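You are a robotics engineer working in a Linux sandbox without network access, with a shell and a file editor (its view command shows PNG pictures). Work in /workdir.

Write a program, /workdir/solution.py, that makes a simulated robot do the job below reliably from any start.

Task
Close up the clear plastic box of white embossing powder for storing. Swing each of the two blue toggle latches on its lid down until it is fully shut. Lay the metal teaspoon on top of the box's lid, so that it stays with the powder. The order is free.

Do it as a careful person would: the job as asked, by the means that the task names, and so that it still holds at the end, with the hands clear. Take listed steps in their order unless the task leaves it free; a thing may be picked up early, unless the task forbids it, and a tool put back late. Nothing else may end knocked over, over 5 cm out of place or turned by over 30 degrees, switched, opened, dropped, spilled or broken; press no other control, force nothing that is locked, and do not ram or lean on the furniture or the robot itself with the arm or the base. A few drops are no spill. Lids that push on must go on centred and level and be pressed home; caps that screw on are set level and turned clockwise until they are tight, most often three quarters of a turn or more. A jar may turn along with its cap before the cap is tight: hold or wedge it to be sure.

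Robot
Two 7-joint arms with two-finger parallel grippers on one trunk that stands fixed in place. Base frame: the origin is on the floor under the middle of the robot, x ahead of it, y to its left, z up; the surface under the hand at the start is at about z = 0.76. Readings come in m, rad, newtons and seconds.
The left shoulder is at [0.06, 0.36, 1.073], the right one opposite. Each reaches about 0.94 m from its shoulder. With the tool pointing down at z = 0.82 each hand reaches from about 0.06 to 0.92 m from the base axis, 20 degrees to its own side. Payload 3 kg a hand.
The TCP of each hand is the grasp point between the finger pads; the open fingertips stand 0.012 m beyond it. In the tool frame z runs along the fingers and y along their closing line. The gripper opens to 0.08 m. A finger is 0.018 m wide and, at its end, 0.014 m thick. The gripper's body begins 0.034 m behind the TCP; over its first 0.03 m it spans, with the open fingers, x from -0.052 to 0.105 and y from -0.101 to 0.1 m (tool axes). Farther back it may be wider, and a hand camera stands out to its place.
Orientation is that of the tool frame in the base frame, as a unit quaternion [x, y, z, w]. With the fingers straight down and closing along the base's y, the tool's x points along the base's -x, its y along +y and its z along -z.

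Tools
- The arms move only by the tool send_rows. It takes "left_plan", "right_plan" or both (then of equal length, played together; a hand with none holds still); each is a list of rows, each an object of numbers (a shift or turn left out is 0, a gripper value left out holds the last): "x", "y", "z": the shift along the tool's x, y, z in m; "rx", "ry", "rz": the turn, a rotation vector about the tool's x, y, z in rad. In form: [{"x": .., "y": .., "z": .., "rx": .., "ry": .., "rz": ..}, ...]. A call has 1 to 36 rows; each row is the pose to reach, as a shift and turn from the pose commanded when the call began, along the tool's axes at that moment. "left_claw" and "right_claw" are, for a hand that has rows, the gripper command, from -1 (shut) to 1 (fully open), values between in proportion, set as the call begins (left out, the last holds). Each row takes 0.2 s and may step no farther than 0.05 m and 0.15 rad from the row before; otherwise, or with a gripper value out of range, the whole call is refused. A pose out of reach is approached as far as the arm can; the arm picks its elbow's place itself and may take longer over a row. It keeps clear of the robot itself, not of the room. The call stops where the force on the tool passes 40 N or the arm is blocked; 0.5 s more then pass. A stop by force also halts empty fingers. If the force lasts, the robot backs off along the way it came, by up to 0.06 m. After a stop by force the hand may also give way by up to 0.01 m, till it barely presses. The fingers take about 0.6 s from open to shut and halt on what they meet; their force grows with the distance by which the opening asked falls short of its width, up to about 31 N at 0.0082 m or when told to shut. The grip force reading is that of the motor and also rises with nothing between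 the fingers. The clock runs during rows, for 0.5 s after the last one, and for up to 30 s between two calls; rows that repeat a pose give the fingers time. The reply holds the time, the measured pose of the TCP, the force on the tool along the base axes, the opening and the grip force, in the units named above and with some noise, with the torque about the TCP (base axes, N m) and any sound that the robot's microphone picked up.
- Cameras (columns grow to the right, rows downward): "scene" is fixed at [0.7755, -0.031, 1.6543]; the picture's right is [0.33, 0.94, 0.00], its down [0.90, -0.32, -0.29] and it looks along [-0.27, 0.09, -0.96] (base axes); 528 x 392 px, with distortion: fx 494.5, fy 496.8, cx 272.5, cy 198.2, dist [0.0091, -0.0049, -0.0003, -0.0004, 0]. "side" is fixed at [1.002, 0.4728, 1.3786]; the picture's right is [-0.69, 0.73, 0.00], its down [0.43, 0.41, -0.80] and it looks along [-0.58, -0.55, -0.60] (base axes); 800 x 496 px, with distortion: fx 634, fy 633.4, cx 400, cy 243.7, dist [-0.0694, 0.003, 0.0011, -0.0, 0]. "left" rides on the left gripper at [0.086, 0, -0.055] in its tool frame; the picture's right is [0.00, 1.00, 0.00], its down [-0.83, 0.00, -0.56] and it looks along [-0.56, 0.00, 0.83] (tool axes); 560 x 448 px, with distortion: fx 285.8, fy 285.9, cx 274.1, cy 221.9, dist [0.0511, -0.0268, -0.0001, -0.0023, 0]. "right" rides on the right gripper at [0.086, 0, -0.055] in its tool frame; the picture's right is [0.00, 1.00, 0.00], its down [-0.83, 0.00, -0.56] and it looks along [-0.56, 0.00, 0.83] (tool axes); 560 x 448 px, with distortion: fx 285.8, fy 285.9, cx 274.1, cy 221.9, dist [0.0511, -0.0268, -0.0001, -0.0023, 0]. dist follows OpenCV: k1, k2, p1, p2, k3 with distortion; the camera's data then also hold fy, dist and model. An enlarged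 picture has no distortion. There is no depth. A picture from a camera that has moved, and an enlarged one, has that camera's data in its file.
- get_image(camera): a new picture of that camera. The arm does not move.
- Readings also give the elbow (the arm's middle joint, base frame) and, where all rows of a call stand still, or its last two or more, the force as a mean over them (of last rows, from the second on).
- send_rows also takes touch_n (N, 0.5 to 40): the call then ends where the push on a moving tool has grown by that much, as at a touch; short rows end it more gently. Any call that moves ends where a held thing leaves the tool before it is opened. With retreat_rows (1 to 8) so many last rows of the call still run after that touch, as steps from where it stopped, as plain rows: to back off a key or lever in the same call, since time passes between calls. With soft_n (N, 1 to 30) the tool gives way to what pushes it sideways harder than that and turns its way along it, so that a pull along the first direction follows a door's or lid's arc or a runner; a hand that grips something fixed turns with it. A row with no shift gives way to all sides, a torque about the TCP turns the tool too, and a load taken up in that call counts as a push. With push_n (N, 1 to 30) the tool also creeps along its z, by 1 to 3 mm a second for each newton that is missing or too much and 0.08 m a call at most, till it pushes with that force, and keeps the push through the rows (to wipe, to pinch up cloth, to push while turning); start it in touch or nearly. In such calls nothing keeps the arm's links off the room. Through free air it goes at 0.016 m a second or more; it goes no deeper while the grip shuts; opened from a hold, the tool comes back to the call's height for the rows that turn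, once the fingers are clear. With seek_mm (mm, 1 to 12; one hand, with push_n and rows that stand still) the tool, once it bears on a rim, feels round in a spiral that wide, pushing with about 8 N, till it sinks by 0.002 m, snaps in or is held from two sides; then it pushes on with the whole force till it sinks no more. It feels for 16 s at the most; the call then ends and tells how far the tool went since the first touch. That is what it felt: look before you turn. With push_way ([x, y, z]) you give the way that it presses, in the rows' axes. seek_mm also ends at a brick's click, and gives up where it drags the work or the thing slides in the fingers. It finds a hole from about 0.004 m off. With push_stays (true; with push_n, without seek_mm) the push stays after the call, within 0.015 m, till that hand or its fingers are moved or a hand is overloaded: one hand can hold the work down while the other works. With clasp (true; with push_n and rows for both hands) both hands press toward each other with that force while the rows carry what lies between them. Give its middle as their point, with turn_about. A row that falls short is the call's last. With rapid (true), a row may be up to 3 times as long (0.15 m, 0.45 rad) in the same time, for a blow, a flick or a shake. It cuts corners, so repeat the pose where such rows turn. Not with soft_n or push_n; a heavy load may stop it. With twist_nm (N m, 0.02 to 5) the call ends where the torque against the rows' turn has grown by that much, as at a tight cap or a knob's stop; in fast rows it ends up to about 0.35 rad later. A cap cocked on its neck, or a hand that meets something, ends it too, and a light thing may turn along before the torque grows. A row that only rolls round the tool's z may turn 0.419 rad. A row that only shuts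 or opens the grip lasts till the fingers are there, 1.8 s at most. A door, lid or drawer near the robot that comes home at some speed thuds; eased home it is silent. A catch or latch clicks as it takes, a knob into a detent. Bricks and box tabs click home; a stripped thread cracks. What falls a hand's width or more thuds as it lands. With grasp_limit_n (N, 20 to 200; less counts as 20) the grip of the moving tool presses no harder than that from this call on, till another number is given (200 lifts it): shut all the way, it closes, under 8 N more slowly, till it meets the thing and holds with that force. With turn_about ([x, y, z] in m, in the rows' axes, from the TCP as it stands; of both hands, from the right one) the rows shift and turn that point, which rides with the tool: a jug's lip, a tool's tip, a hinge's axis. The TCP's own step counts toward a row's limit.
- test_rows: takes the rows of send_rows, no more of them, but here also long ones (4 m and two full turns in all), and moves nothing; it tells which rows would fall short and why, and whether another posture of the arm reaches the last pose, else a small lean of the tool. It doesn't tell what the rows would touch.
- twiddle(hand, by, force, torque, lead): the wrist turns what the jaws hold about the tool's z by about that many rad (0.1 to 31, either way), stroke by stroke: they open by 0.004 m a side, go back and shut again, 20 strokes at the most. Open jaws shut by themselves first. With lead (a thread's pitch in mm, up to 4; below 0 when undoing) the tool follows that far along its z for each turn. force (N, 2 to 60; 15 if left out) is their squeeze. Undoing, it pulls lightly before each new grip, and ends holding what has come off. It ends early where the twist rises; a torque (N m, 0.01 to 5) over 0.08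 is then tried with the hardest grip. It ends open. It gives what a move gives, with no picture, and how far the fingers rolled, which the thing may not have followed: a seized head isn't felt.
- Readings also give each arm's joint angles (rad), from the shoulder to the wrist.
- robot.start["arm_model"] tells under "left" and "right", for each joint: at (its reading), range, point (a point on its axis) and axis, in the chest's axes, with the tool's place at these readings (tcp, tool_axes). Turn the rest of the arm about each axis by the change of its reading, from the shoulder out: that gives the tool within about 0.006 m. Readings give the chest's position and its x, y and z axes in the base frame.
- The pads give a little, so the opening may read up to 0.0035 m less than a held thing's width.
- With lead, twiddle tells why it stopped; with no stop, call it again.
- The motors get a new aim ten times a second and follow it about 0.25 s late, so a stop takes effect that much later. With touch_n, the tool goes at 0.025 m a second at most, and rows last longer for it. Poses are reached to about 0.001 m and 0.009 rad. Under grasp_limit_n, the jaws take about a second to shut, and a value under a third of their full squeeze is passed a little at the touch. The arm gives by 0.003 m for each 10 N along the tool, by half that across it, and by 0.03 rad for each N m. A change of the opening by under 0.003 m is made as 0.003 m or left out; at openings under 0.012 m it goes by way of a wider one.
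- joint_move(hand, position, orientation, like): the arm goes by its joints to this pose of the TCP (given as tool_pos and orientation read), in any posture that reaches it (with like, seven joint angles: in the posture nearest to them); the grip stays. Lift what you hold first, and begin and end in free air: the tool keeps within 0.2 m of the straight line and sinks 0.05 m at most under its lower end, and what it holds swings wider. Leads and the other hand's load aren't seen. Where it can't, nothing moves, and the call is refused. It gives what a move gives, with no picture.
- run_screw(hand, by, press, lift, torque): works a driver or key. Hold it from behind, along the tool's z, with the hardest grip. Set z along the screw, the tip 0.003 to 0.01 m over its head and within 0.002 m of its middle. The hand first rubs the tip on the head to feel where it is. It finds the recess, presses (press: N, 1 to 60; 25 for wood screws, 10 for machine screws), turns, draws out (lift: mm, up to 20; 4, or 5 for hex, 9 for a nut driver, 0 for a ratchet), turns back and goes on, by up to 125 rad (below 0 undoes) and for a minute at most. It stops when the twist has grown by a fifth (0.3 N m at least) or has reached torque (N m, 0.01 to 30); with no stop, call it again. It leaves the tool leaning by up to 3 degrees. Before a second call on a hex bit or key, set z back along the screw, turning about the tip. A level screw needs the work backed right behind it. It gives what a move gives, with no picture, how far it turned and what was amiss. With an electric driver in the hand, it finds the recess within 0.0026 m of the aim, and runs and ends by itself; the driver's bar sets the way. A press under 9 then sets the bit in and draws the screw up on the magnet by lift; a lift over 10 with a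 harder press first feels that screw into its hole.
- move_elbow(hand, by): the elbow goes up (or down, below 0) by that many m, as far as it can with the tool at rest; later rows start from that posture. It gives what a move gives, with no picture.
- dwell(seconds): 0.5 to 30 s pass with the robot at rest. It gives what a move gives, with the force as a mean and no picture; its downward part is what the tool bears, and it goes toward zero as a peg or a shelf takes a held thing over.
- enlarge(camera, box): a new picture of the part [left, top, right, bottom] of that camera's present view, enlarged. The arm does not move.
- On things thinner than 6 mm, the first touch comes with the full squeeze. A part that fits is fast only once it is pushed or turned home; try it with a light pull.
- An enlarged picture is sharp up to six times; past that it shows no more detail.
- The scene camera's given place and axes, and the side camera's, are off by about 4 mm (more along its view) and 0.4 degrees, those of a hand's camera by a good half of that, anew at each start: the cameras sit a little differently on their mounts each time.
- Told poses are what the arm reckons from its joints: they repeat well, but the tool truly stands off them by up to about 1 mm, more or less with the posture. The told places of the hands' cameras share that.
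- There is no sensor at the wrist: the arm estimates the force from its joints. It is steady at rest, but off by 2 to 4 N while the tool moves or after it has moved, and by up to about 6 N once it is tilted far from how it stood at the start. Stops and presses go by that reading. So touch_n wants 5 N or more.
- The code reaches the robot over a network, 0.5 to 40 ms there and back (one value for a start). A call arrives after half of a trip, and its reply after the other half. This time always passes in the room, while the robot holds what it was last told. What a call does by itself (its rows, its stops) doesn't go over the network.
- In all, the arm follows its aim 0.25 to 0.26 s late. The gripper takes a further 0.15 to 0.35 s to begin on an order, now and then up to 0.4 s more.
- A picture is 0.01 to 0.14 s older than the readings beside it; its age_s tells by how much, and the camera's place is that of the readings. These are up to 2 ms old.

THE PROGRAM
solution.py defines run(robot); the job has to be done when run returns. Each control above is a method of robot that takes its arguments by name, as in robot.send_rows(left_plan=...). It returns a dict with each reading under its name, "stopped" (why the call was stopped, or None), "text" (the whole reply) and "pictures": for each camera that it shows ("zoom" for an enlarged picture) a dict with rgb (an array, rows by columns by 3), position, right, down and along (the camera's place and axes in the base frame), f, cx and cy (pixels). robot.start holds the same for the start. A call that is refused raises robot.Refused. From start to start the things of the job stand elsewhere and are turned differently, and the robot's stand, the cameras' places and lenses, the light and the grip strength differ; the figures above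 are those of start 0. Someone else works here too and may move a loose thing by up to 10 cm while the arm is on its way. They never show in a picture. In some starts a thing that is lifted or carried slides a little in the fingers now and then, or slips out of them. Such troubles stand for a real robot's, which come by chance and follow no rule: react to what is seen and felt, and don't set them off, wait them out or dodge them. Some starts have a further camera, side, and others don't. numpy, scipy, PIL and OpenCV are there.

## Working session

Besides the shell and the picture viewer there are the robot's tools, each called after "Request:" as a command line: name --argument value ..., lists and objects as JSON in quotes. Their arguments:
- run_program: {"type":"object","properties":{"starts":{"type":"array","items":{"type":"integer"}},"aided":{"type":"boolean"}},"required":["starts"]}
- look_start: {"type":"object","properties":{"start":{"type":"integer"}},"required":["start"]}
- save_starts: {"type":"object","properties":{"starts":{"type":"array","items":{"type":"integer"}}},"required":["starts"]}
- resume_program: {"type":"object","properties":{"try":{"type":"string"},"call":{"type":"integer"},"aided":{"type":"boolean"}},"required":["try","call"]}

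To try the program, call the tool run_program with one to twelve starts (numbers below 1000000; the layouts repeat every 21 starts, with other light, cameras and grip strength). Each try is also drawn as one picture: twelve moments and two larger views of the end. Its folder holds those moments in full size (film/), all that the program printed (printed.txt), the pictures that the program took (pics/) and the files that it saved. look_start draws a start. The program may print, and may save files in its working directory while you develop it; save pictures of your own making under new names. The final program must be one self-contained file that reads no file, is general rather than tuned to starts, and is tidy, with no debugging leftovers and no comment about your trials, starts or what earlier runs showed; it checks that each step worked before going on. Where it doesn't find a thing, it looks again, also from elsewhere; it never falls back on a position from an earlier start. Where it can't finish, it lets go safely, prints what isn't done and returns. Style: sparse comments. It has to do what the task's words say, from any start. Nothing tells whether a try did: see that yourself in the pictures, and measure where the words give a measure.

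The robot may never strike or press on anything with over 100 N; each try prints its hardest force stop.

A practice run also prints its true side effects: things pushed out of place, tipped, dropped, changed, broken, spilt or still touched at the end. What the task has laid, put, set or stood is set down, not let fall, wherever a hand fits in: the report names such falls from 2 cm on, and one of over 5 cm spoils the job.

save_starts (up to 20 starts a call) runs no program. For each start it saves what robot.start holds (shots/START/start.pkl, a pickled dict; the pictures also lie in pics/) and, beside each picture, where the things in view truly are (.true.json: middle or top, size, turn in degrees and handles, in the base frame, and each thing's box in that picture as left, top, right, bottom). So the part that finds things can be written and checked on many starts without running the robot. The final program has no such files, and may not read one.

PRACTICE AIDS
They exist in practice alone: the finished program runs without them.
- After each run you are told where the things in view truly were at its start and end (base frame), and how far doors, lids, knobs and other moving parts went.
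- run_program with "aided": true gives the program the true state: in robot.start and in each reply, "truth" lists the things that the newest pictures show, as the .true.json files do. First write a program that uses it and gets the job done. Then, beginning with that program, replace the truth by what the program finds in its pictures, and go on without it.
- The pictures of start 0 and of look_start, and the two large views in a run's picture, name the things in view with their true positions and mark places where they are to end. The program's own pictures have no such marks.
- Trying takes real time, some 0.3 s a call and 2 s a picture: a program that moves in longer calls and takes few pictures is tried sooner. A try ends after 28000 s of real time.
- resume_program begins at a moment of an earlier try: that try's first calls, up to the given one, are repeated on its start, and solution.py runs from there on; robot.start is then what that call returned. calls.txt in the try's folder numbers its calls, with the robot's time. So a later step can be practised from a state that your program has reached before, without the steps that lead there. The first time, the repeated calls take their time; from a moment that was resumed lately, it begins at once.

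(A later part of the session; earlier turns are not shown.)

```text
truly, at the end (base frame, m): right powder box latch middle [0.722, -0.065, 0.811], turned to -0.0 degrees (shut 0.0, open 100.0); left powder box latch middle [0.639, 0.101, 0.811], turned to -0.0 degrees (shut 0.0, open 100.0); teaspoon middle [0.677, 0.023, 0.826], turned 117.0 degrees; powder box lid middle [0.681, 0.018, 0.815], turned -63.0 degrees; piece of twine middle [0.541, 0.518, 0.761]; scrap paper middle [0.675, 0.42, 0.76], its own corners [[0.598, 0.468, 0.76], [0.604, 0.364, 0.76], [0.752, 0.371, 0.76], [0.746, 0.476, 0.76]], 100% lying open; dust cloth middle [0.665, 0.595, 0.761], its own corners [[0.592, 0.68, 0.761], [0.579, 0.523, 0.764], [0.735, 0.509, 0.764], [0.749, 0.667, 0.762]], 100% lying open; heat tool switch middle [0.678, -0.277, 0.792], turned to -0.0 degrees (shut 0.0, open -22.0); heat tool middle [0.712, -0.3, 0.792], turned 10.0 degrees; tweezer arm middle [0.739, -0.397, 0.768], turned to -0.0 degrees (shut 0.0, open 4.0); cross-lock tweezers middle [0.757, -0.391, 0.77], turned -6.0 degrees; powder tray middle [0.665, 0.27, 0.77], turned -4.0 degrees; gel pen middle [0.603, -0.725, 0.764], turned -92.0 degrees; heat tool cord middle [0.768, -0.554, 0.768]; large clear stamp middle [0.595, -0.205, 0.769], turned -82.0 degrees; gift box lid middle [0.81, 0.61, 0.794], turned -82.0 degrees
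truly, parts that move: right powder box latch turns from 0 (shut) to 100 (open) degrees: 100 at the start, -0 to 100 on the way, -0 at the end; left powder box latch turns from 0 (shut) to 100 (open) degrees: 100 at the start, -0 to 100 on the way, -0 at the end; heat tool switch turns from 0 (shut) to -22 (open) degrees: -0 at the start, -0 to -0 on the way, -0 at the end; wire stand turns from 0 (shut) to 62 (open) degrees: -0 at the start, -0 to -0 on the way, -0 at the end; tweezer arm turns from 0 (shut) to 4 (open) degrees: -0 at the start, -0 to -0 on the way, -0 at the end
Setback: the spoon is not where it was.
Setback: the spoon is not where it was.
Done: both latches are shut and the spoon lies on the lid.

start 151: the program ran to its end; ended at 57 s after 39 calls; force stops 0; side effects: none; picture: runs/033_start151/film.png
truly, at the start (base frame, m): right powder box latch middle [0.724, -0.119, 0.821], turned to 100.0 degrees (shut 0.0, open 100.0); left powder box latch middle [0.637, 0.053, 0.821], turned to 100.0 degrees (shut 0.0, open 100.0); teaspoon middle [0.323, -0.066, 0.767], turned 77.0 degrees; powder box lid middle [0.681, -0.033, 0.815], turned -63.0 degrees; large clear stamp middle [0.595, -0.255, 0.769], turned -82.0 degrees; powder tray middle [0.665, 0.22, 0.77], turned -4.0 degrees; heat tool switch middle [0.678, -0.327, 0.792], turned to -0.0 degrees (shut 0.0, open -22.0); scrap paper middle [0.675, 0.37, 0.76], its own corners [[0.598, 0.418, 0.76], [0.604, 0.314, 0.76], [0.752, 0.321, 0.76], [0.746, 0.426, 0.76]], 100% lying open; heat tool middle [0.712, -0.35, 0.792], turned 10.0 degrees; piece of twine middle [0.541, 0.468, 0.761]; anti-static powder brush middle [0.742, -0.181, 0.778], turned 13.0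 degrees; craft mat middle [0.75, -0.2, 0.761], turned -90.0 degrees; embossing powder box middle [0.681, -0.033, 0.789], turned -63.0 degrees; brush cap middle [0.748, -0.127, 0.774], turned 13.0 degrees; wire stand middle [0.777, -0.339, 0.773], turned to -0.0 degrees (shut 0.0, open 62.0); card front middle [0.85, 0.22, 0.76], turned -86.0 degrees
truly, at the end (base frame, m): right powder box latch middle [0.722, -0.117, 0.811], turned to -0.0 degrees (shut 0.0, open 100.0); left powder box latch middle [0.639, 0.049, 0.811], turned to -0.0 degrees (shut 0.0, open 100.0); teaspoon middle [0.68, -0.034, 0.826], turned 116.0 degrees; powder box lid middle [0.681, -0.034, 0.815], turned -63.0 degrees; piece of twine middle [0.541, 0.468, 0.761]; dust cloth middle [0.665, 0.545, 0.761], its own corners [[0.592, 0.63, 0.761], [0.579, 0.473, 0.764], [0.735, 0.459, 0.764], [0.749, 0.617, 0.762]], 100% lying open; heat tool switch middle [0.678, -0.327, 0.792], turned to -0.0 degrees (shut 0.0, open -22.0); heat tool middle [0.712, -0.35, 0.792], turned 10.0 degrees; scrap paper middle [0.675, 0.37, 0.76], its own corners [[0.598, 0.418, 0.76], [0.604, 0.314, 0.76], [0.752, 0.321, 0.76], [0.746, 0.426, 0.76]], 100% lying open; tweezer arm middle [0.739, -0.447, 0.768], turned to -0.0 degrees (shut 0.0, open 4.0); large clear stamp middle [0.595, -0.255, 0.769], turned -82.0 degrees; cross-lock tweezers middle [0.757, -0.441, 0.77], turned -6.0 degrees; heat tool cord middle [0.768, -0.604, 0.768]; wire stand middle [0.777, -0.339, 0.773], turned to -0.0 degrees (shut 0.0, open 62.0); powder tray middle [0.665, 0.22, 0.77], turned -4.0 degrees; gel pen middle [0.603, -0.775, 0.764], turned -92.0 degrees
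truly, parts that move: right powder box latch turns from 0 (shut) to 100 (open) degrees: 100 at the start, -0 to 100 on the way, -0 at the end; left powder box latch turns from 0 (shut) to 100 (open) degrees: 100 at the start, -0 to 100 on the way, -0 at the end; heat tool switch turns from 0 (shut) to -22 (open) degrees: -0 at the start, -0 to -0 on the way, -0 at the end; wire stand turns from 0 (shut) to 62 (open) degrees: -0 at the start, -0 to -0 on the way, -0 at the end; tweezer arm turns from 0 (shut) to 4 (open) degrees: -0 at the start, -0 to -0 on the way, -0 at the end
Done: both latches are shut and the spoon lies on the lid.

start 152: the program ran to its end; ended at 127 s after 98 calls; force stops 0; side effects: none; picture: runs/033_start152/film.png
truly, at the start (base frame, m): right powder box latch middle [0.724, -0.069, 0.821], turned to 100.0 degrees (shut 0.0, open 100.0); left powder box latch middle [0.637, 0.104, 0.821], turned to 100.0 degrees (shut 0.0, open 100.0); teaspoon middle [0.34, -0.038, 0.767], turned -123.0 degrees; powder box lid middle [0.681, 0.017, 0.815], turned -63.0 degrees; large clear stamp middle [0.595, -0.205, 0.769], turned -82.0 degrees; heat tool switch middle [0.678, -0.277, 0.792], turned to -0.0 degrees (shut 0.0, open -22.0); heat tool middle [0.712, -0.3, 0.792], turned 10.0 degrees; anti-static powder brush middle [0.742, -0.131, 0.778], turned 13.0 degrees; craft mat middle [0.75, -0.15, 0.761], turned -90.0 degrees; brush cap middle [0.748, -0.077, 0.774], turned 13.0 degrees; powder tray middle [0.665, 0.27, 0.77], turned -4.0 degrees; wire stand middle [0.777, -0.289, 0.773], turned to -0.0 degrees (shut 0.0, open 62.0); heart tag middle [0.803, -0.144, 0.763], turned -69.0 degrees; embossing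 powder box middle [0.681, 0.017, 0.789], turned -63.0 degrees; cross-lock tweezers middle [0.757, -0.39, 0.77], turned -6.0 degrees; tweezer arm middle [0.739, -0.397, 0.768], turned to -0.0 degrees (shut 0.0, open 4.0)
truly, at the end (base frame, m): right powder box latch middle [0.723, -0.065, 0.811], turned to -0.0 degrees (shut 0.0, open 100.0); left powder box latch middle [0.639, 0.1, 0.811], turned to -0.0 degrees (shut 0.0, open 100.0); teaspoon middle [0.685, 0.013, 0.826], turned -62.0 degrees; powder box lid middle [0.681, 0.017, 0.815], turned -63.0 degrees; piece of twine middle [0.54, 0.518, 0.761]; scrap paper middle [0.675, 0.42, 0.76], its own corners [[0.598, 0.469, 0.76], [0.604, 0.364, 0.76], [0.752, 0.371, 0.76], [0.746, 0.476, 0.76]], 100% lying open; heat tool switch middle [0.678, -0.277, 0.792], turned to -0.0 degrees (shut 0.0, open -22.0); heat tool middle [0.712, -0.3, 0.792], turned 10.0 degrees; tweezer arm middle [0.739, -0.397, 0.768], turned to -0.0 degrees (shut 0.0, open 4.0); cross-lock tweezers middle [0.757, -0.39, 0.77], turned -6.0 degrees; powder tray middle [0.665, 0.27, 0.77], turned -4.0 degrees; gel pen middle [0.604, -0.724, 0.764], turned -92.0 degrees; heat tool cord middle [0.768, -0.554, 0.768]; large clear stamp middle [0.595, -0.205, 0.769], turned -82.0 degrees; wire stand middle [0.777, -0.289, 0.773], turned to -0.0 degrees (shut 0.0, open 62.0); gel pen middle [0.708, -0.739, 0.764], turned -83.0 degrees
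truly, parts that move: right powder box latch turns from 0 (shut) to 100 (open) degrees: 100 at the start, -0 to 100 on the way, -0 at the end; left powder box latch turns from 0 (shut) to 100 (open) degrees: 100 at the start, -0 to 100 on the way, -0 at the end; heat tool switch turns from 0 (shut) to -22 (open) degrees: -0 at the start, -0 to -0 on the way, -0 at the end; wire stand turns from 0 (shut) to 62 (open) degrees: -0 at the start, -0 to -0 on the way, -0 at the end; tweezer arm turns from 0 (shut) to 4 (open) degrees: -0 at the start, -0 to -0 on the way, -0 at the end
Setback: the spoon is not where it was.
Setback: the spoon is not where it was.
Setback: the spoon slipped out.
Done: both latches are shut and the spoon lies on the lid.

start 153: the program ran to its end; ended at 1171 s after 583 calls; force stops 0; side effects: none; picture: runs/033_start153/film.png
truly, at the start (base frame, m): right powder box latch middle [0.724, -0.069, 0.821], turned to 100.0 degrees (shut 0.0, open 100.0); left powder box latch middle [0.637, 0.103, 0.821], turned to 100.0 degrees (shut 0.0, open 100.0); teaspoon middle [0.261, -0.23, 0.767], turned 104.0 degrees; powder box lid middle [0.681, 0.017, 0.815], turned -63.0 degrees; large clear stamp middle [0.595, -0.205, 0.769], turned -82.0 degrees; heat tool switch middle [0.678, -0.277, 0.792], turned to -0.0 degrees (shut 0.0, open -22.0); heat tool middle [0.712, -0.3, 0.792], turned 10.0 degrees; powder tray middle [0.665, 0.27, 0.77], turned -4.0 degrees; embossing powder box middle [0.681, 0.017, 0.789], turned -63.0 degrees; anti-static powder brush middle [0.742, -0.131, 0.778], turned 13.0 degrees; cross-lock tweezers middle [0.757, -0.391, 0.77], turned -6.0 degrees; wire stand middle [0.777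, -0.289, 0.773], turned to -0.0 degrees (shut 0.0, open 62.0); tweezer arm middle [0.739, -0.397, 0.768], turned to -0.0 degrees (shut 0.0, open 4.0); craft mat middle [0.75, -0.15, 0.761], turned -90.0 degrees; brush cap middle [0.748, -0.077, 0.774], turned 13.0 degrees; scrap paper middle [0.675, 0.42, 0.76], its own corners [[0.598, 0.468, 0.76], [0.604, 0.364, 0.76], [0.752, 0.371, 0.76], [0.746, 0.476, 0.76]], 100% lying open
truly, at the end (base frame, m): right powder box latch middle [0.722, -0.066, 0.811], turned to -0.0 degrees (shut 0.0, open 100.0); left powder box latch middle [0.639, 0.1, 0.811], turned to -0.0 degrees (shut 0.0, open 100.0); teaspoon middle [0.253, -0.308, 0.767], turned 94.0 degrees; powder box lid middle [0.681, 0.017, 0.815], turned -64.0 degrees; piece of twine middle [0.541, 0.518, 0.761]; scrap paper middle [0.675, 0.42, 0.76], its own corners [[0.598, 0.468, 0.76], [0.604, 0.364, 0.76], [0.752, 0.371, 0.76], [0.746, 0.476, 0.76]], 100% lying open; dust cloth middle [0.665, 0.595, 0.761], its own corners [[0.592, 0.68, 0.761], [0.579, 0.523, 0.764], [0.735, 0.509, 0.764], [0.749, 0.667, 0.762]], 100% lying open; heat tool switch middle [0.678, -0.277, 0.792], turned to -0.0 degrees (shut 0.0, open -22.0); heat tool middle [0.712, -0.3, 0.792], turned 10.0 degrees; tweezer arm middle [0.739, -0.397, 0.768], turned to -0.0 degrees (shut 0.0, open 4.0); cross-lock tweezers middle [0.757, -0.391, 0.77], turned -6.0 degrees; powder tray middle [0.665, 0.27, 0.77], turned -4.0 degrees; gel pen middle [0.603, -0.725, 0.764], turned -92.0 degrees; heat tool cord middle [0.768, -0.554, 0.768]; large clear stamp middle [0.595, -0.205, 0.769], turned -82.0 degrees; gift box lid middle [0.81, 0.61, 0.794], turned -82.0 degrees
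truly, parts that move: right powder box latch turns from 0 (shut) to 100 (open) degrees: 100 at the start, -0 to 100 on the way, -0 at the end; left powder box latch turns from 0 (shut) to 100 (open) degrees: 100 at the start, -0 to 100 on the way, -0 at the end; heat tool switch turns from 0 (shut) to -22 (open) degrees: -0 at the start, -0 to -0 on the way, -0 at the end; wire stand turns from 0 (shut) to 62 (open) degrees: -0 at the start, -0 to -0 on the way, -0 at the end; tweezer arm turns from 0 (shut) to 4 (open) degrees: -0 at the start, -0 to -0 on the way, -0 at the end
Setback: the spoon is not where it was.
Setback: the spoon is not where it was.
Setback: the spoon is out of reach.
Setback: a hand fell short of its goal.
Setback: the spoon seemed to lie against the box.
Setback: the spoon seemed to lie against the box.
Setback: the spoon is out of reach.
Setback: the spoon is out of reach.
Setback: the spoon seemed to lie against the box.
Setback: a hand fell short of its goal.
Setback: the spoon seemed to lie against the box.
Setback: the spoon is out of reach.
Setback: the spoon seemed to lie against the box.
Setback: the spoon is out of reach.
Setback: the spoon is out of reach.
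Setback: the spoon is out of reach.
Setback: the spoon is out of reach.
Setback: the spoon seemed to lie against the box.
Setback: the spoon is out of reach.
Setback: the spoon is out of reach.
Setback: the spoon seemed to lie against the box.
Setback: the spoon seemed to lie against the box.
Setback: the spoon is out of reach.
Setback: the spoon seemed to lie against the box.
Not done: laying the spoon on the lid (24 attempts failed).

start 154: the program ran to its end; ended at 68 s after 49 calls; force stops 0; side effects: none; picture: runs/033_start154/film.png
truly, at the start (base frame, m): right powder box latch middle [0.724, -0.069, 0.821], turned to 100.0 degrees (shut 0.0, open 100.0); left powder box latch middle [0.637, 0.103, 0.821], turned to 100.0 degrees (shut 0.0, open 100.0); teaspoon middle [0.362, 0.072, 0.767], turned 136.0 degrees; powder box lid middle [0.681, 0.017, 0.815], turned -63.0 degrees; large clear stamp middle [0.595, -0.205, 0.769], turned -82.0 degrees; powder tray middle [0.665, 0.27, 0.77], turned -4.0 degrees; heat tool switch middle [0.678, -0.277, 0.792], turned to -0.0 degrees (shut 0.0, open -22.0); heat tool middle [0.712, -0.3, 0.792], turned 10.0 degrees; scrap paper middle [0.675, 0.42, 0.76], its own corners [[0.598, 0.468, 0.76], [0.604, 0.364, 0.76], [0.752, 0.371, 0.76], [0.746, 0.476, 0.76]], 100% lying open; anti-static powder brush middle [0.742, -0.131, 0.778], turned 13.0 degrees; craft mat middle [0.75, -0.15, 0.761], turned -90.0 degrees; brush cap middle [0.748, -0.077, 0.774], turned 13.0 degrees; piece of twine middle [0.541, 0.518, 0.761]; embossing powder box middle [0.681, 0.017, 0.789], turned -63.0 degrees; wire stand middle [0.777, -0.289, 0.773], turned to -0.0 degrees (shut 0.0, open 62.0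); cross-lock tweezers middle [0.757, -0.391, 0.77], turned -6.0 degrees
truly, at the end (base frame, m): right powder box latch middle [0.722, -0.066, 0.811], turned to -0.0 degrees (shut 0.0, open 100.0); left powder box latch middle [0.639, 0.1, 0.811], turned to -0.0 degrees (shut 0.0, open 100.0); teaspoon middle [0.681, 0.015, 0.826], turned 117.0 degrees; powder box lid middle [0.68, 0.017, 0.815], turned -63.0 degrees; piece of twine middle [0.541, 0.518, 0.761]; scrap paper middle [0.675, 0.42, 0.76], its own corners [[0.598, 0.468, 0.76], [0.604, 0.364, 0.76], [0.752, 0.371, 0.76], [0.746, 0.476, 0.76]], 100% lying open; dust cloth middle [0.665, 0.595, 0.761], its own corners [[0.592, 0.68, 0.761], [0.579, 0.523, 0.764], [0.735, 0.509, 0.764], [0.749, 0.667, 0.762]], 100% lying open; heat tool switch middle [0.678, -0.277, 0.792], turned to -0.0 degrees (shut 0.0, open -22.0); heat tool middle [0.712, -0.3, 0.792], turned 10.0 degrees; tweezer arm middle [0.739, -0.397, 0.768], turned to -0.0 degrees (shut 0.0, open 4.0); cross-lock tweezers middle [0.757, -0.391, 0.77], turned -6.0 degrees; powder tray middle [0.665, 0.27, 0.77], turned -4.0 degrees; gel pen middle [0.603, -0.725, 0.764], turned -92.0 degrees; heat tool cord middle [0.768, -0.554, 0.768]; large clear stamp middle [0.595, -0.205, 0.769], turned -82.0 degrees; gift box lid middle [0.81, 0.61, 0.794], turned -82.0 degrees
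truly, parts that move: right powder box latch turns from 0 (shut) to 100 (open) degrees: 100 at the start, -0 to 100 on the way, -0 at the end; left powder box latch turns from 0 (shut) to 100 (open) degrees: 100 at the start, -0 to 100 on the way, -0 at the end; heat tool switch turns from 0 (shut) to -22 (open) degrees: -0 at the start, -0 to -0 on the way, -0 at the end; wire stand turns from 0 (shut) to 62 (open) degrees: -0 at the start, -0 to -0 on the way, -0 at the end; tweezer arm turns from 0 (shut) to 4 (open) degrees: -0 at the start, -0 to -0 on the way, -0 at the end
Setback: the spoon is not where it was.
Setback: the spoon is not where it was.
Done: both latches are shut and the spoon lies on the lid.

start 155: the program ran to its end; ended at 80 s after 54 calls; force stops 0; side effects: none; picture: runs/033_start155/film.png
truly, at the start (base frame, m): right powder box latch middle [0.724, -0.119, 0.821], turned to 100.0 degrees (shut 0.0, open 100.0); left powder box latch middle [0.637, 0.053, 0.821], turned to 100.0 degrees (shut 0.0, open 100.0); teaspoon middle [0.302, 0.07, 0.767], turned -65.0 degrees; powder box lid middle [0.681, -0.033, 0.815], turned -63.0 degrees; large clear stamp middle [0.595, -0.255, 0.769], turned -82.0 degrees; powder tray middle [0.665, 0.22, 0.77], turned -4.0 degrees; heat tool switch middle [0.678, -0.327, 0.792], turned to -0.0 degrees (shut 0.0, open -22.0); scrap paper middle [0.675, 0.37, 0.76], its own corners [[0.598, 0.418, 0.76], [0.604, 0.314, 0.76], [0.752, 0.321, 0.76], [0.746, 0.426, 0.76]], 100% lying open; heat tool middle [0.712, -0.35, 0.792], turned 10.0 degrees; piece of twine middle [0.541, 0.468, 0.761]; anti-static powder brush middle [0.742, -0.181, 0.778], turned 13.0 degrees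; craft mat middle [0.75, -0.2, 0.761], turned -90.0 degrees; wire stand middle [0.777, -0.339, 0.773], turned to -0.0 degrees (shut 0.0, open 62.0); brush cap middle [0.748, -0.127, 0.774], turned 13.0 degrees; cross-lock tweezers middle [0.757, -0.441, 0.77], turned -6.0 degrees; embossing powder box middle [0.681, -0.033, 0.789], turned -63.0 degrees
truly, at the end (base frame, m): right powder box latch middle [0.722, -0.116, 0.811], turned to -0.0 degrees (shut 0.0, open 100.0); left powder box latch middle [0.639, 0.05, 0.811], turned to -0.0 degrees (shut 0.0, open 100.0); teaspoon middle [0.682, -0.041, 0.826], turned -65.0 degrees; powder box lid middle [0.681, -0.033, 0.815], turned -64.0 degrees; piece of twine middle [0.541, 0.468, 0.761]; dust cloth middle [0.665, 0.545, 0.761], its own corners [[0.592, 0.63, 0.761], [0.579, 0.473, 0.764], [0.735, 0.459, 0.764], [0.749, 0.617, 0.762]], 100% lying open; heat tool switch middle [0.678, -0.327, 0.792], turned to -0.0 degrees (shut 0.0, open -22.0); scrap paper middle [0.675, 0.37, 0.76], its own corners [[0.598, 0.418, 0.76], [0.604, 0.314, 0.76], [0.752, 0.321, 0.76], [0.746, 0.426, 0.76]], 100% lying open; heat tool middle [0.712, -0.35, 0.792], turned 10.0 degrees; tweezer arm middle [0.739, -0.447, 0.768], turned to -0.0 degrees (shut 0.0, open 4.0); large clear stamp middle [0.595, -0.255, 0.769], turned -82.0 degrees; cross-lock tweezers middle [0.757, -0.441, 0.77], turned -6.0 degrees; heat tool cord middle [0.768, -0.604, 0.768]; gift box lid middle [0.81, 0.56, 0.794], turned -82.0 degrees; wire stand middle [0.777, -0.339, 0.773], turned to -0.0 degrees (shut 0.0, open 62.0); powder tray middle [0.665, 0.22, 0.77], turned -4.0 degrees
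truly, parts that move: right powder box latch turns from 0 (shut) to 100 (open) degrees: 100 at the start, -0 to 100 on the way, -0 at the end; left powder box latch turns from 0 (shut) to 100 (open) degrees: 100 at the start, -0 to 100 on the way, -0 at the end; heat tool switch turns from 0 (shut) to -22 (open) degrees: -0 at the start, -0 to -0 on the way, -0 at the end; wire stand turns from 0 (shut) to 62 (open) degrees: -0 at the start, -0 to -0 on the way, -0 at the end; tweezer arm turns from 0 (shut) to 4 (open) degrees: -0 at the start, -0 to -0 on the way, -0 at the end
Setback: the spoon is not where it was.
Setback: the spoon is not in sight.
Done: both latches are shut and the spoon lies on the lid.

start 156: the program ran to its end; ended at 56 s after 39 calls; force stops 0; side effects: none; picture: runs/033_start156/film.png
truly, at the start (base frame, m): right powder box latch middle [0.774, -0.069, 0.821], turned to 100.0 degrees (shut 0.0, open 100.0); left powder box latch middle [0.687, 0.103, 0.821], turned to 100.0 degrees (shut 0.0, open 100.0); teaspoon middle [0.473, 0.37, 0.767], turned -120.0 degrees; powder box lid middle [0.731, 0.017, 0.815], turned -63.0 degrees; powder tray middle [0.715, 0.27, 0.77], turned -4.0 degrees; large clear stamp middle [0.645, -0.205, 0.769], turned -82.0 degrees; heat tool switch middle [0.728, -0.277, 0.792], turned to -0.0 degrees (shut 0.0, open -22.0); scrap paper middle [0.725, 0.42, 0.76], its own corners [[0.648, 0.468, 0.76], [0.654, 0.364, 0.76], [0.802, 0.371, 0.76], [0.796, 0.476, 0.76]], 100% lying open; heat tool middle [0.762, -0.3, 0.792], turned 10.0 degrees; embossing powder box middle [0.731, 0.017, 0.789], turned -63.0 degrees; anti-static powder brush middle [0.792, -0.131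, 0.778], turned 13.0 degrees; card front middle [0.9, 0.27, 0.76], turned -86.0 degrees; piece of twine middle [0.591, 0.518, 0.761]; craft mat middle [0.8, -0.15, 0.761], turned -90.0 degrees; brush cap middle [0.798, -0.077, 0.774], turned 13.0 degrees; wire stand middle [0.827, -0.289, 0.773], turned to -0.0 degrees (shut 0.0, open 62.0)
truly, at the end (base frame, m): right powder box latch middle [0.773, -0.066, 0.811], turned to -0.0 degrees (shut 0.0, open 100.0); left powder box latch middle [0.69, 0.1, 0.811], turned to -0.0 degrees (shut 0.0, open 100.0); teaspoon middle [0.735, 0.013, 0.826], turned -64.0 degrees; powder box lid middle [0.732, 0.017, 0.815], turned -64.0 degrees; piece of twine middle [0.591, 0.518, 0.761]; scrap paper middle [0.725, 0.42, 0.76], its own corners [[0.648, 0.468, 0.76], [0.654, 0.364, 0.76], [0.802, 0.371, 0.76], [0.796, 0.476, 0.76]], 100% lying open; dust cloth middle [0.715, 0.595, 0.761], its own corners [[0.642, 0.68, 0.761], [0.629, 0.523, 0.764], [0.785, 0.509, 0.764], [0.799, 0.667, 0.762]], 100% lying open; heat tool switch middle [0.728, -0.277, 0.792], turned to -0.0 degrees (shut 0.0, open -22.0); heat tool middle [0.762, -0.3, 0.792], turned 10.0 degrees; gel pen middle [0.653, -0.725, 0.764], turned -92.0 degrees; tweezer arm middle [0.789, -0.397, 0.768], turned to -0.0 degrees (shut 0.0, open 4.0); powder tray middle [0.715, 0.27, 0.77], turned -4.0 degrees; cross-lock tweezers middle [0.807, -0.391, 0.77], turned -6.0 degrees; large clear stamp middle [0.645, -0.205, 0.769], turned -82.0 degrees; heat tool cord middle [0.818, -0.554, 0.768]; gift box lid middle [0.86, 0.61, 0.794], turned -82.0 degrees
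truly, parts that move: right powder box latch turns from 0 (shut) to 100 (open) degrees: 100 at the start, -0 to 100 on the way, -0 at the end; left powder box latch turns from 0 (shut) to 100 (open) degrees: 100 at the start, -0 to 100 on the way, -0 at the end; heat tool switch turns from 0 (shut) to -22 (open) degrees: -0 at the start, -0 to -0 on the way, -0 at the end; wire stand turns from 0 (shut) to 62 (open) degrees: -0 at the start, -0 to -0 on the way, -0 at the end; tweezer arm turns from 0 (shut) to 4 (open) degrees: -0 at the start, -0 to -0 on the way, -0 at the end
Done: both latches are shut and the spoon lies on the lid.

start 157: the program ran to its end; ended at 56 s after 40 calls; force stops 0; side effects: none; picture: runs/033_start157/film.png
truly, at the start (base frame, m): right powder box latch middle [0.724, -0.119, 0.821], turned to 100.0 degrees (shut 0.0, open 100.0); left powder box latch middle [0.637, 0.053, 0.821], turned to 100.0 degrees (shut 0.0, open 100.0); teaspoon middle [0.351, 0.165, 0.767], turned -178.0 degrees; powder box lid middle [0.681, -0.033, 0.815], turned -63.0 degrees; large clear stamp middle [0.595, -0.255, 0.769], turned -82.0 degrees; heat tool switch middle [0.678, -0.327, 0.792], turned to -0.0 degrees (shut 0.0, open -22.0); heat tool middle [0.712, -0.35, 0.792], turned 10.0 degrees; powder tray middle [0.665, 0.22, 0.77], turned -4.0 degrees; anti-static powder brush middle [0.742, -0.181, 0.778], turned 13.0 degrees; craft mat middle [0.75, -0.2, 0.761], turned -90.0 degrees; scrap paper middle [0.675, 0.37, 0.76], its own corners [[0.598, 0.418, 0.76], [0.604, 0.314, 0.76], [0.752, 0.321, 0.76], [0.746, 0.426, 0.76]], 100% lying open; brush cap middle [0.748, -0.127, 0.774], turned 13.0 degrees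; embossing powder box middle [0.681, -0.033, 0.789], turned -63.0 degrees; wire stand middle [0.777, -0.339, 0.773], turned to -0.0 degrees (shut 0.0, open 62.0); piece of twine middle [0.541, 0.468, 0.761]; cross-lock tweezers middle [0.757, -0.441, 0.77], turned -6.0 degrees
truly, at the end (base frame, m): right powder box latch middle [0.722, -0.115, 0.811], turned to -0.0 degrees (shut 0.0, open 100.0); left powder box latch middle [0.639, 0.05, 0.811], turned to -0.0 degrees (shut 0.0, open 100.0); teaspoon middle [0.682, -0.031, 0.826], turned -64.0 degrees; powder box lid middle [0.681, -0.032, 0.815], turned -63.0 degrees; piece of twine middle [0.541, 0.468, 0.761]; heat tool switch middle [0.678, -0.327, 0.792], turned to -0.0 degrees (shut 0.0, open -22.0); scrap paper middle [0.675, 0.37, 0.76], its own corners [[0.598, 0.418, 0.76], [0.604, 0.314, 0.76], [0.752, 0.321, 0.76], [0.746, 0.426, 0.76]], 100% lying open; heat tool middle [0.712, -0.35, 0.792], turned 10.0 degrees; tweezer arm middle [0.739, -0.447, 0.768], turned to -0.0 degrees (shut 0.0, open 4.0); large clear stamp middle [0.595, -0.255, 0.769], turned -82.0 degrees; cross-lock tweezers middle [0.757, -0.441, 0.77], turned -6.0 degrees; heat tool cord middle [0.768, -0.604, 0.768]; wire stand middle [0.777, -0.339, 0.773], turned to -0.0 degrees (shut 0.0, open 62.0); powder tray middle [0.665, 0.22, 0.77], turned -4.0 degrees; gel pen middle [0.603, -0.775, 0.764], turned -92.0 degrees; anti-static powder brush middle [0.742, -0.181, 0.778], turned 13.0 degrees
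truly, parts that move: right powder box latch turns from 0 (shut) to 100 (open) degrees: 100 at the start, -0 to 100 on the way, -0 at the end; left powder box latch turns from 0 (shut) to 100 (open) degrees: 100 at the start, -0 to 100 on the way, -0 at the end; heat tool switch turns from 0 (shut) to -22 (open) degrees: -0 at the start, -0 to -0 on the way, -0 at the end; wire stand turns from 0 (shut) to 62 (open) degrees: -0 at the start, -0 to -0 on the way, -0 at the end; tweezer arm turns from 0 (shut) to 4 (open) degrees: -0 at the start, -0 to -0 on the way, -0 at the end
Done: both latches are shut and the spoon lies on the lid.

start 158: the program ran to its end; ended at 56 s after 39 calls; force stops 0; side effects: none; picture: runs/033_start158/film.png
truly, at the start (base frame, m): right powder box latch middle [0.724, -0.119, 0.821], turned to 100.0 degrees (shut 0.0, open 100.0); left powder box latch middle [0.637, 0.053, 0.821], turned to 100.0 degrees (shut 0.0, open 100.0); teaspoon middle [0.382, -0.303, 0.767], turned -48.0 degrees; powder box lid middle [0.681, -0.033, 0.815], turned -63.0 degrees; heat tool switch middle [0.678, -0.327, 0.792], turned to -0.0 degrees (shut 0.0, open -22.0); large clear stamp middle [0.595, -0.255, 0.769], turned -82.0 degrees; heat tool middle [0.712, -0.35, 0.792], turned 10.0 degrees; powder tray middle [0.665, 0.22, 0.77], turned -4.0 degrees; cross-lock tweezers middle [0.757, -0.441, 0.77], turned -6.0 degrees; tweezer arm middle [0.739, -0.447, 0.768], turned to -0.0 degrees (shut 0.0, open 4.0); wire stand middle [0.777, -0.339, 0.773], turned to -0.0 degrees (shut 0.0, open 62.0); anti-static powder brush middle [0.742, -0.181, 0.778], turned 13.0 degrees; scrap paper middle [0.675, 0.37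, 0.76], its own corners [[0.598, 0.418, 0.76], [0.604, 0.314, 0.76], [0.752, 0.321, 0.76], [0.746, 0.426, 0.76]], 100% lying open; craft mat middle [0.75, -0.2, 0.761], turned -90.0 degrees; embossing powder box middle [0.681, -0.033, 0.789], turned -63.0 degrees; piece of twine middle [0.541, 0.468, 0.761]
truly, at the end (base frame, m): right powder box latch middle [0.723, -0.117, 0.811], turned to -0.0 degrees (shut 0.0, open 100.0); left powder box latch middle [0.64, 0.049, 0.811], turned to -0.0 degrees (shut 0.0, open 100.0); teaspoon middle [0.68, -0.032, 0.826], turned -63.0 degrees; powder box lid middle [0.682, -0.034, 0.815], turned -63.0 degrees; piece of twine middle [0.541, 0.468, 0.761]; dust cloth middle [0.665, 0.545, 0.761], its own corners [[0.592, 0.63, 0.761], [0.579, 0.473, 0.764], [0.735, 0.459, 0.764], [0.749, 0.617, 0.762]], 100% lying open; heat tool switch middle [0.678, -0.327, 0.792], turned to -0.0 degrees (shut 0.0, open -22.0); scrap paper middle [0.675, 0.37, 0.76], its own corners [[0.598, 0.418, 0.76], [0.604, 0.314, 0.76], [0.752, 0.321, 0.76], [0.746, 0.426, 0.76]], 100% lying open; heat tool middle [0.712, -0.35, 0.792], turned 10.0 degrees; tweezer arm middle [0.739, -0.447, 0.768], turned to -0.0 degrees (shut 0.0, open 4.0); large clear stamp middle [0.595, -0.255, 0.769], turned -82.0 degrees; cross-lock tweezers middle [0.757, -0.441, 0.77], turned -6.0 degrees; heat tool cord middle [0.768, -0.604, 0.768]; gift box lid middle [0.81, 0.56, 0.794], turned -82.0 degrees; wire stand middle [0.777, -0.339, 0.773], turned to -0.0 degrees (shut 0.0, open 62.0); powder tray middle [0.665, 0.22, 0.77], turned -4.0 degrees
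truly, parts that move: right powder box latch turns from 0 (shut) to 100 (open) degrees: 100 at the start, -0 to 100 on the way, -0 at the end; left powder box latch turns from 0 (shut) to 100 (open) degrees: 100 at the start, -0 to 100 on the way, -0 at the end; heat tool switch turns from 0 (shut) to -22 (open) degrees: -0 at the start, -0 to -0 on the way, -0 at the end; tweezer arm turns from 0 (shut) to 4 (open) degrees: -0 at the start, -0 to -0 on the way, -0 at the end; wire stand turns from 0 (shut) to 62 (open) degrees: -0 at the start, -0 to -0 on the way, -0 at the end
Done: both latches are shut and the spoon lies on the lid.
```

```bash
cd /workdir; ls runs | tail -30; ls runs/033_start153; cat runs/033_start153/printed.txt | head -60; wc -l dev/main.py
```

```text
029_start20
029_start3
029_start8
030_start5
031_start135
031_start136
031_start137
031_start138
031_start139
031_start140
031_start141
031_start142
031_start143
031_start144
031_start145
031_start146
032_start135
032_start140
033_start147
033_start148
033_start149
033_start150
033_start151
033_start152
033_start153
033_start154
033_start155
033_start156
033_start157
033_start158
calls.txt
film
film.png
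pics
printed.txt
solution.py
Setback: the spoon is not where it was.
Setback: the spoon is not where it was.
Setback: the spoon is out of reach.
Setback: a hand fell short of its goal.
Setback: the spoon seemed to lie against the box.
Setback: the spoon seemed to lie against the box.
Setback: the spoon is out of reach.
Setback: the spoon is out of reach.
Setback: the spoon seemed to lie against the box.
Setback: a hand fell short of its goal.
Setback: the spoon seemed to lie against the box.
Setback: the spoon is out of reach.
Setback: the spoon seemed to lie against the box.
Setback: the spoon is out of reach.
Setback: the spoon is out of reach.
Setback: the spoon is out of reach.
Setback: the spoon is out of reach.
Setback: the spoon seemed to lie against the box.
Setback: the spoon is out of reach.
Setback: the spoon is out of reach.
Setback: the spoon seemed to lie against the box.
Setback: the spoon seemed to lie against the box.
Setback: the spoon is out of reach.
Setback: the spoon seemed to lie against the box.
Not done: laying the spoon on the lid (24 attempts failed).
788 dev/main.py
```

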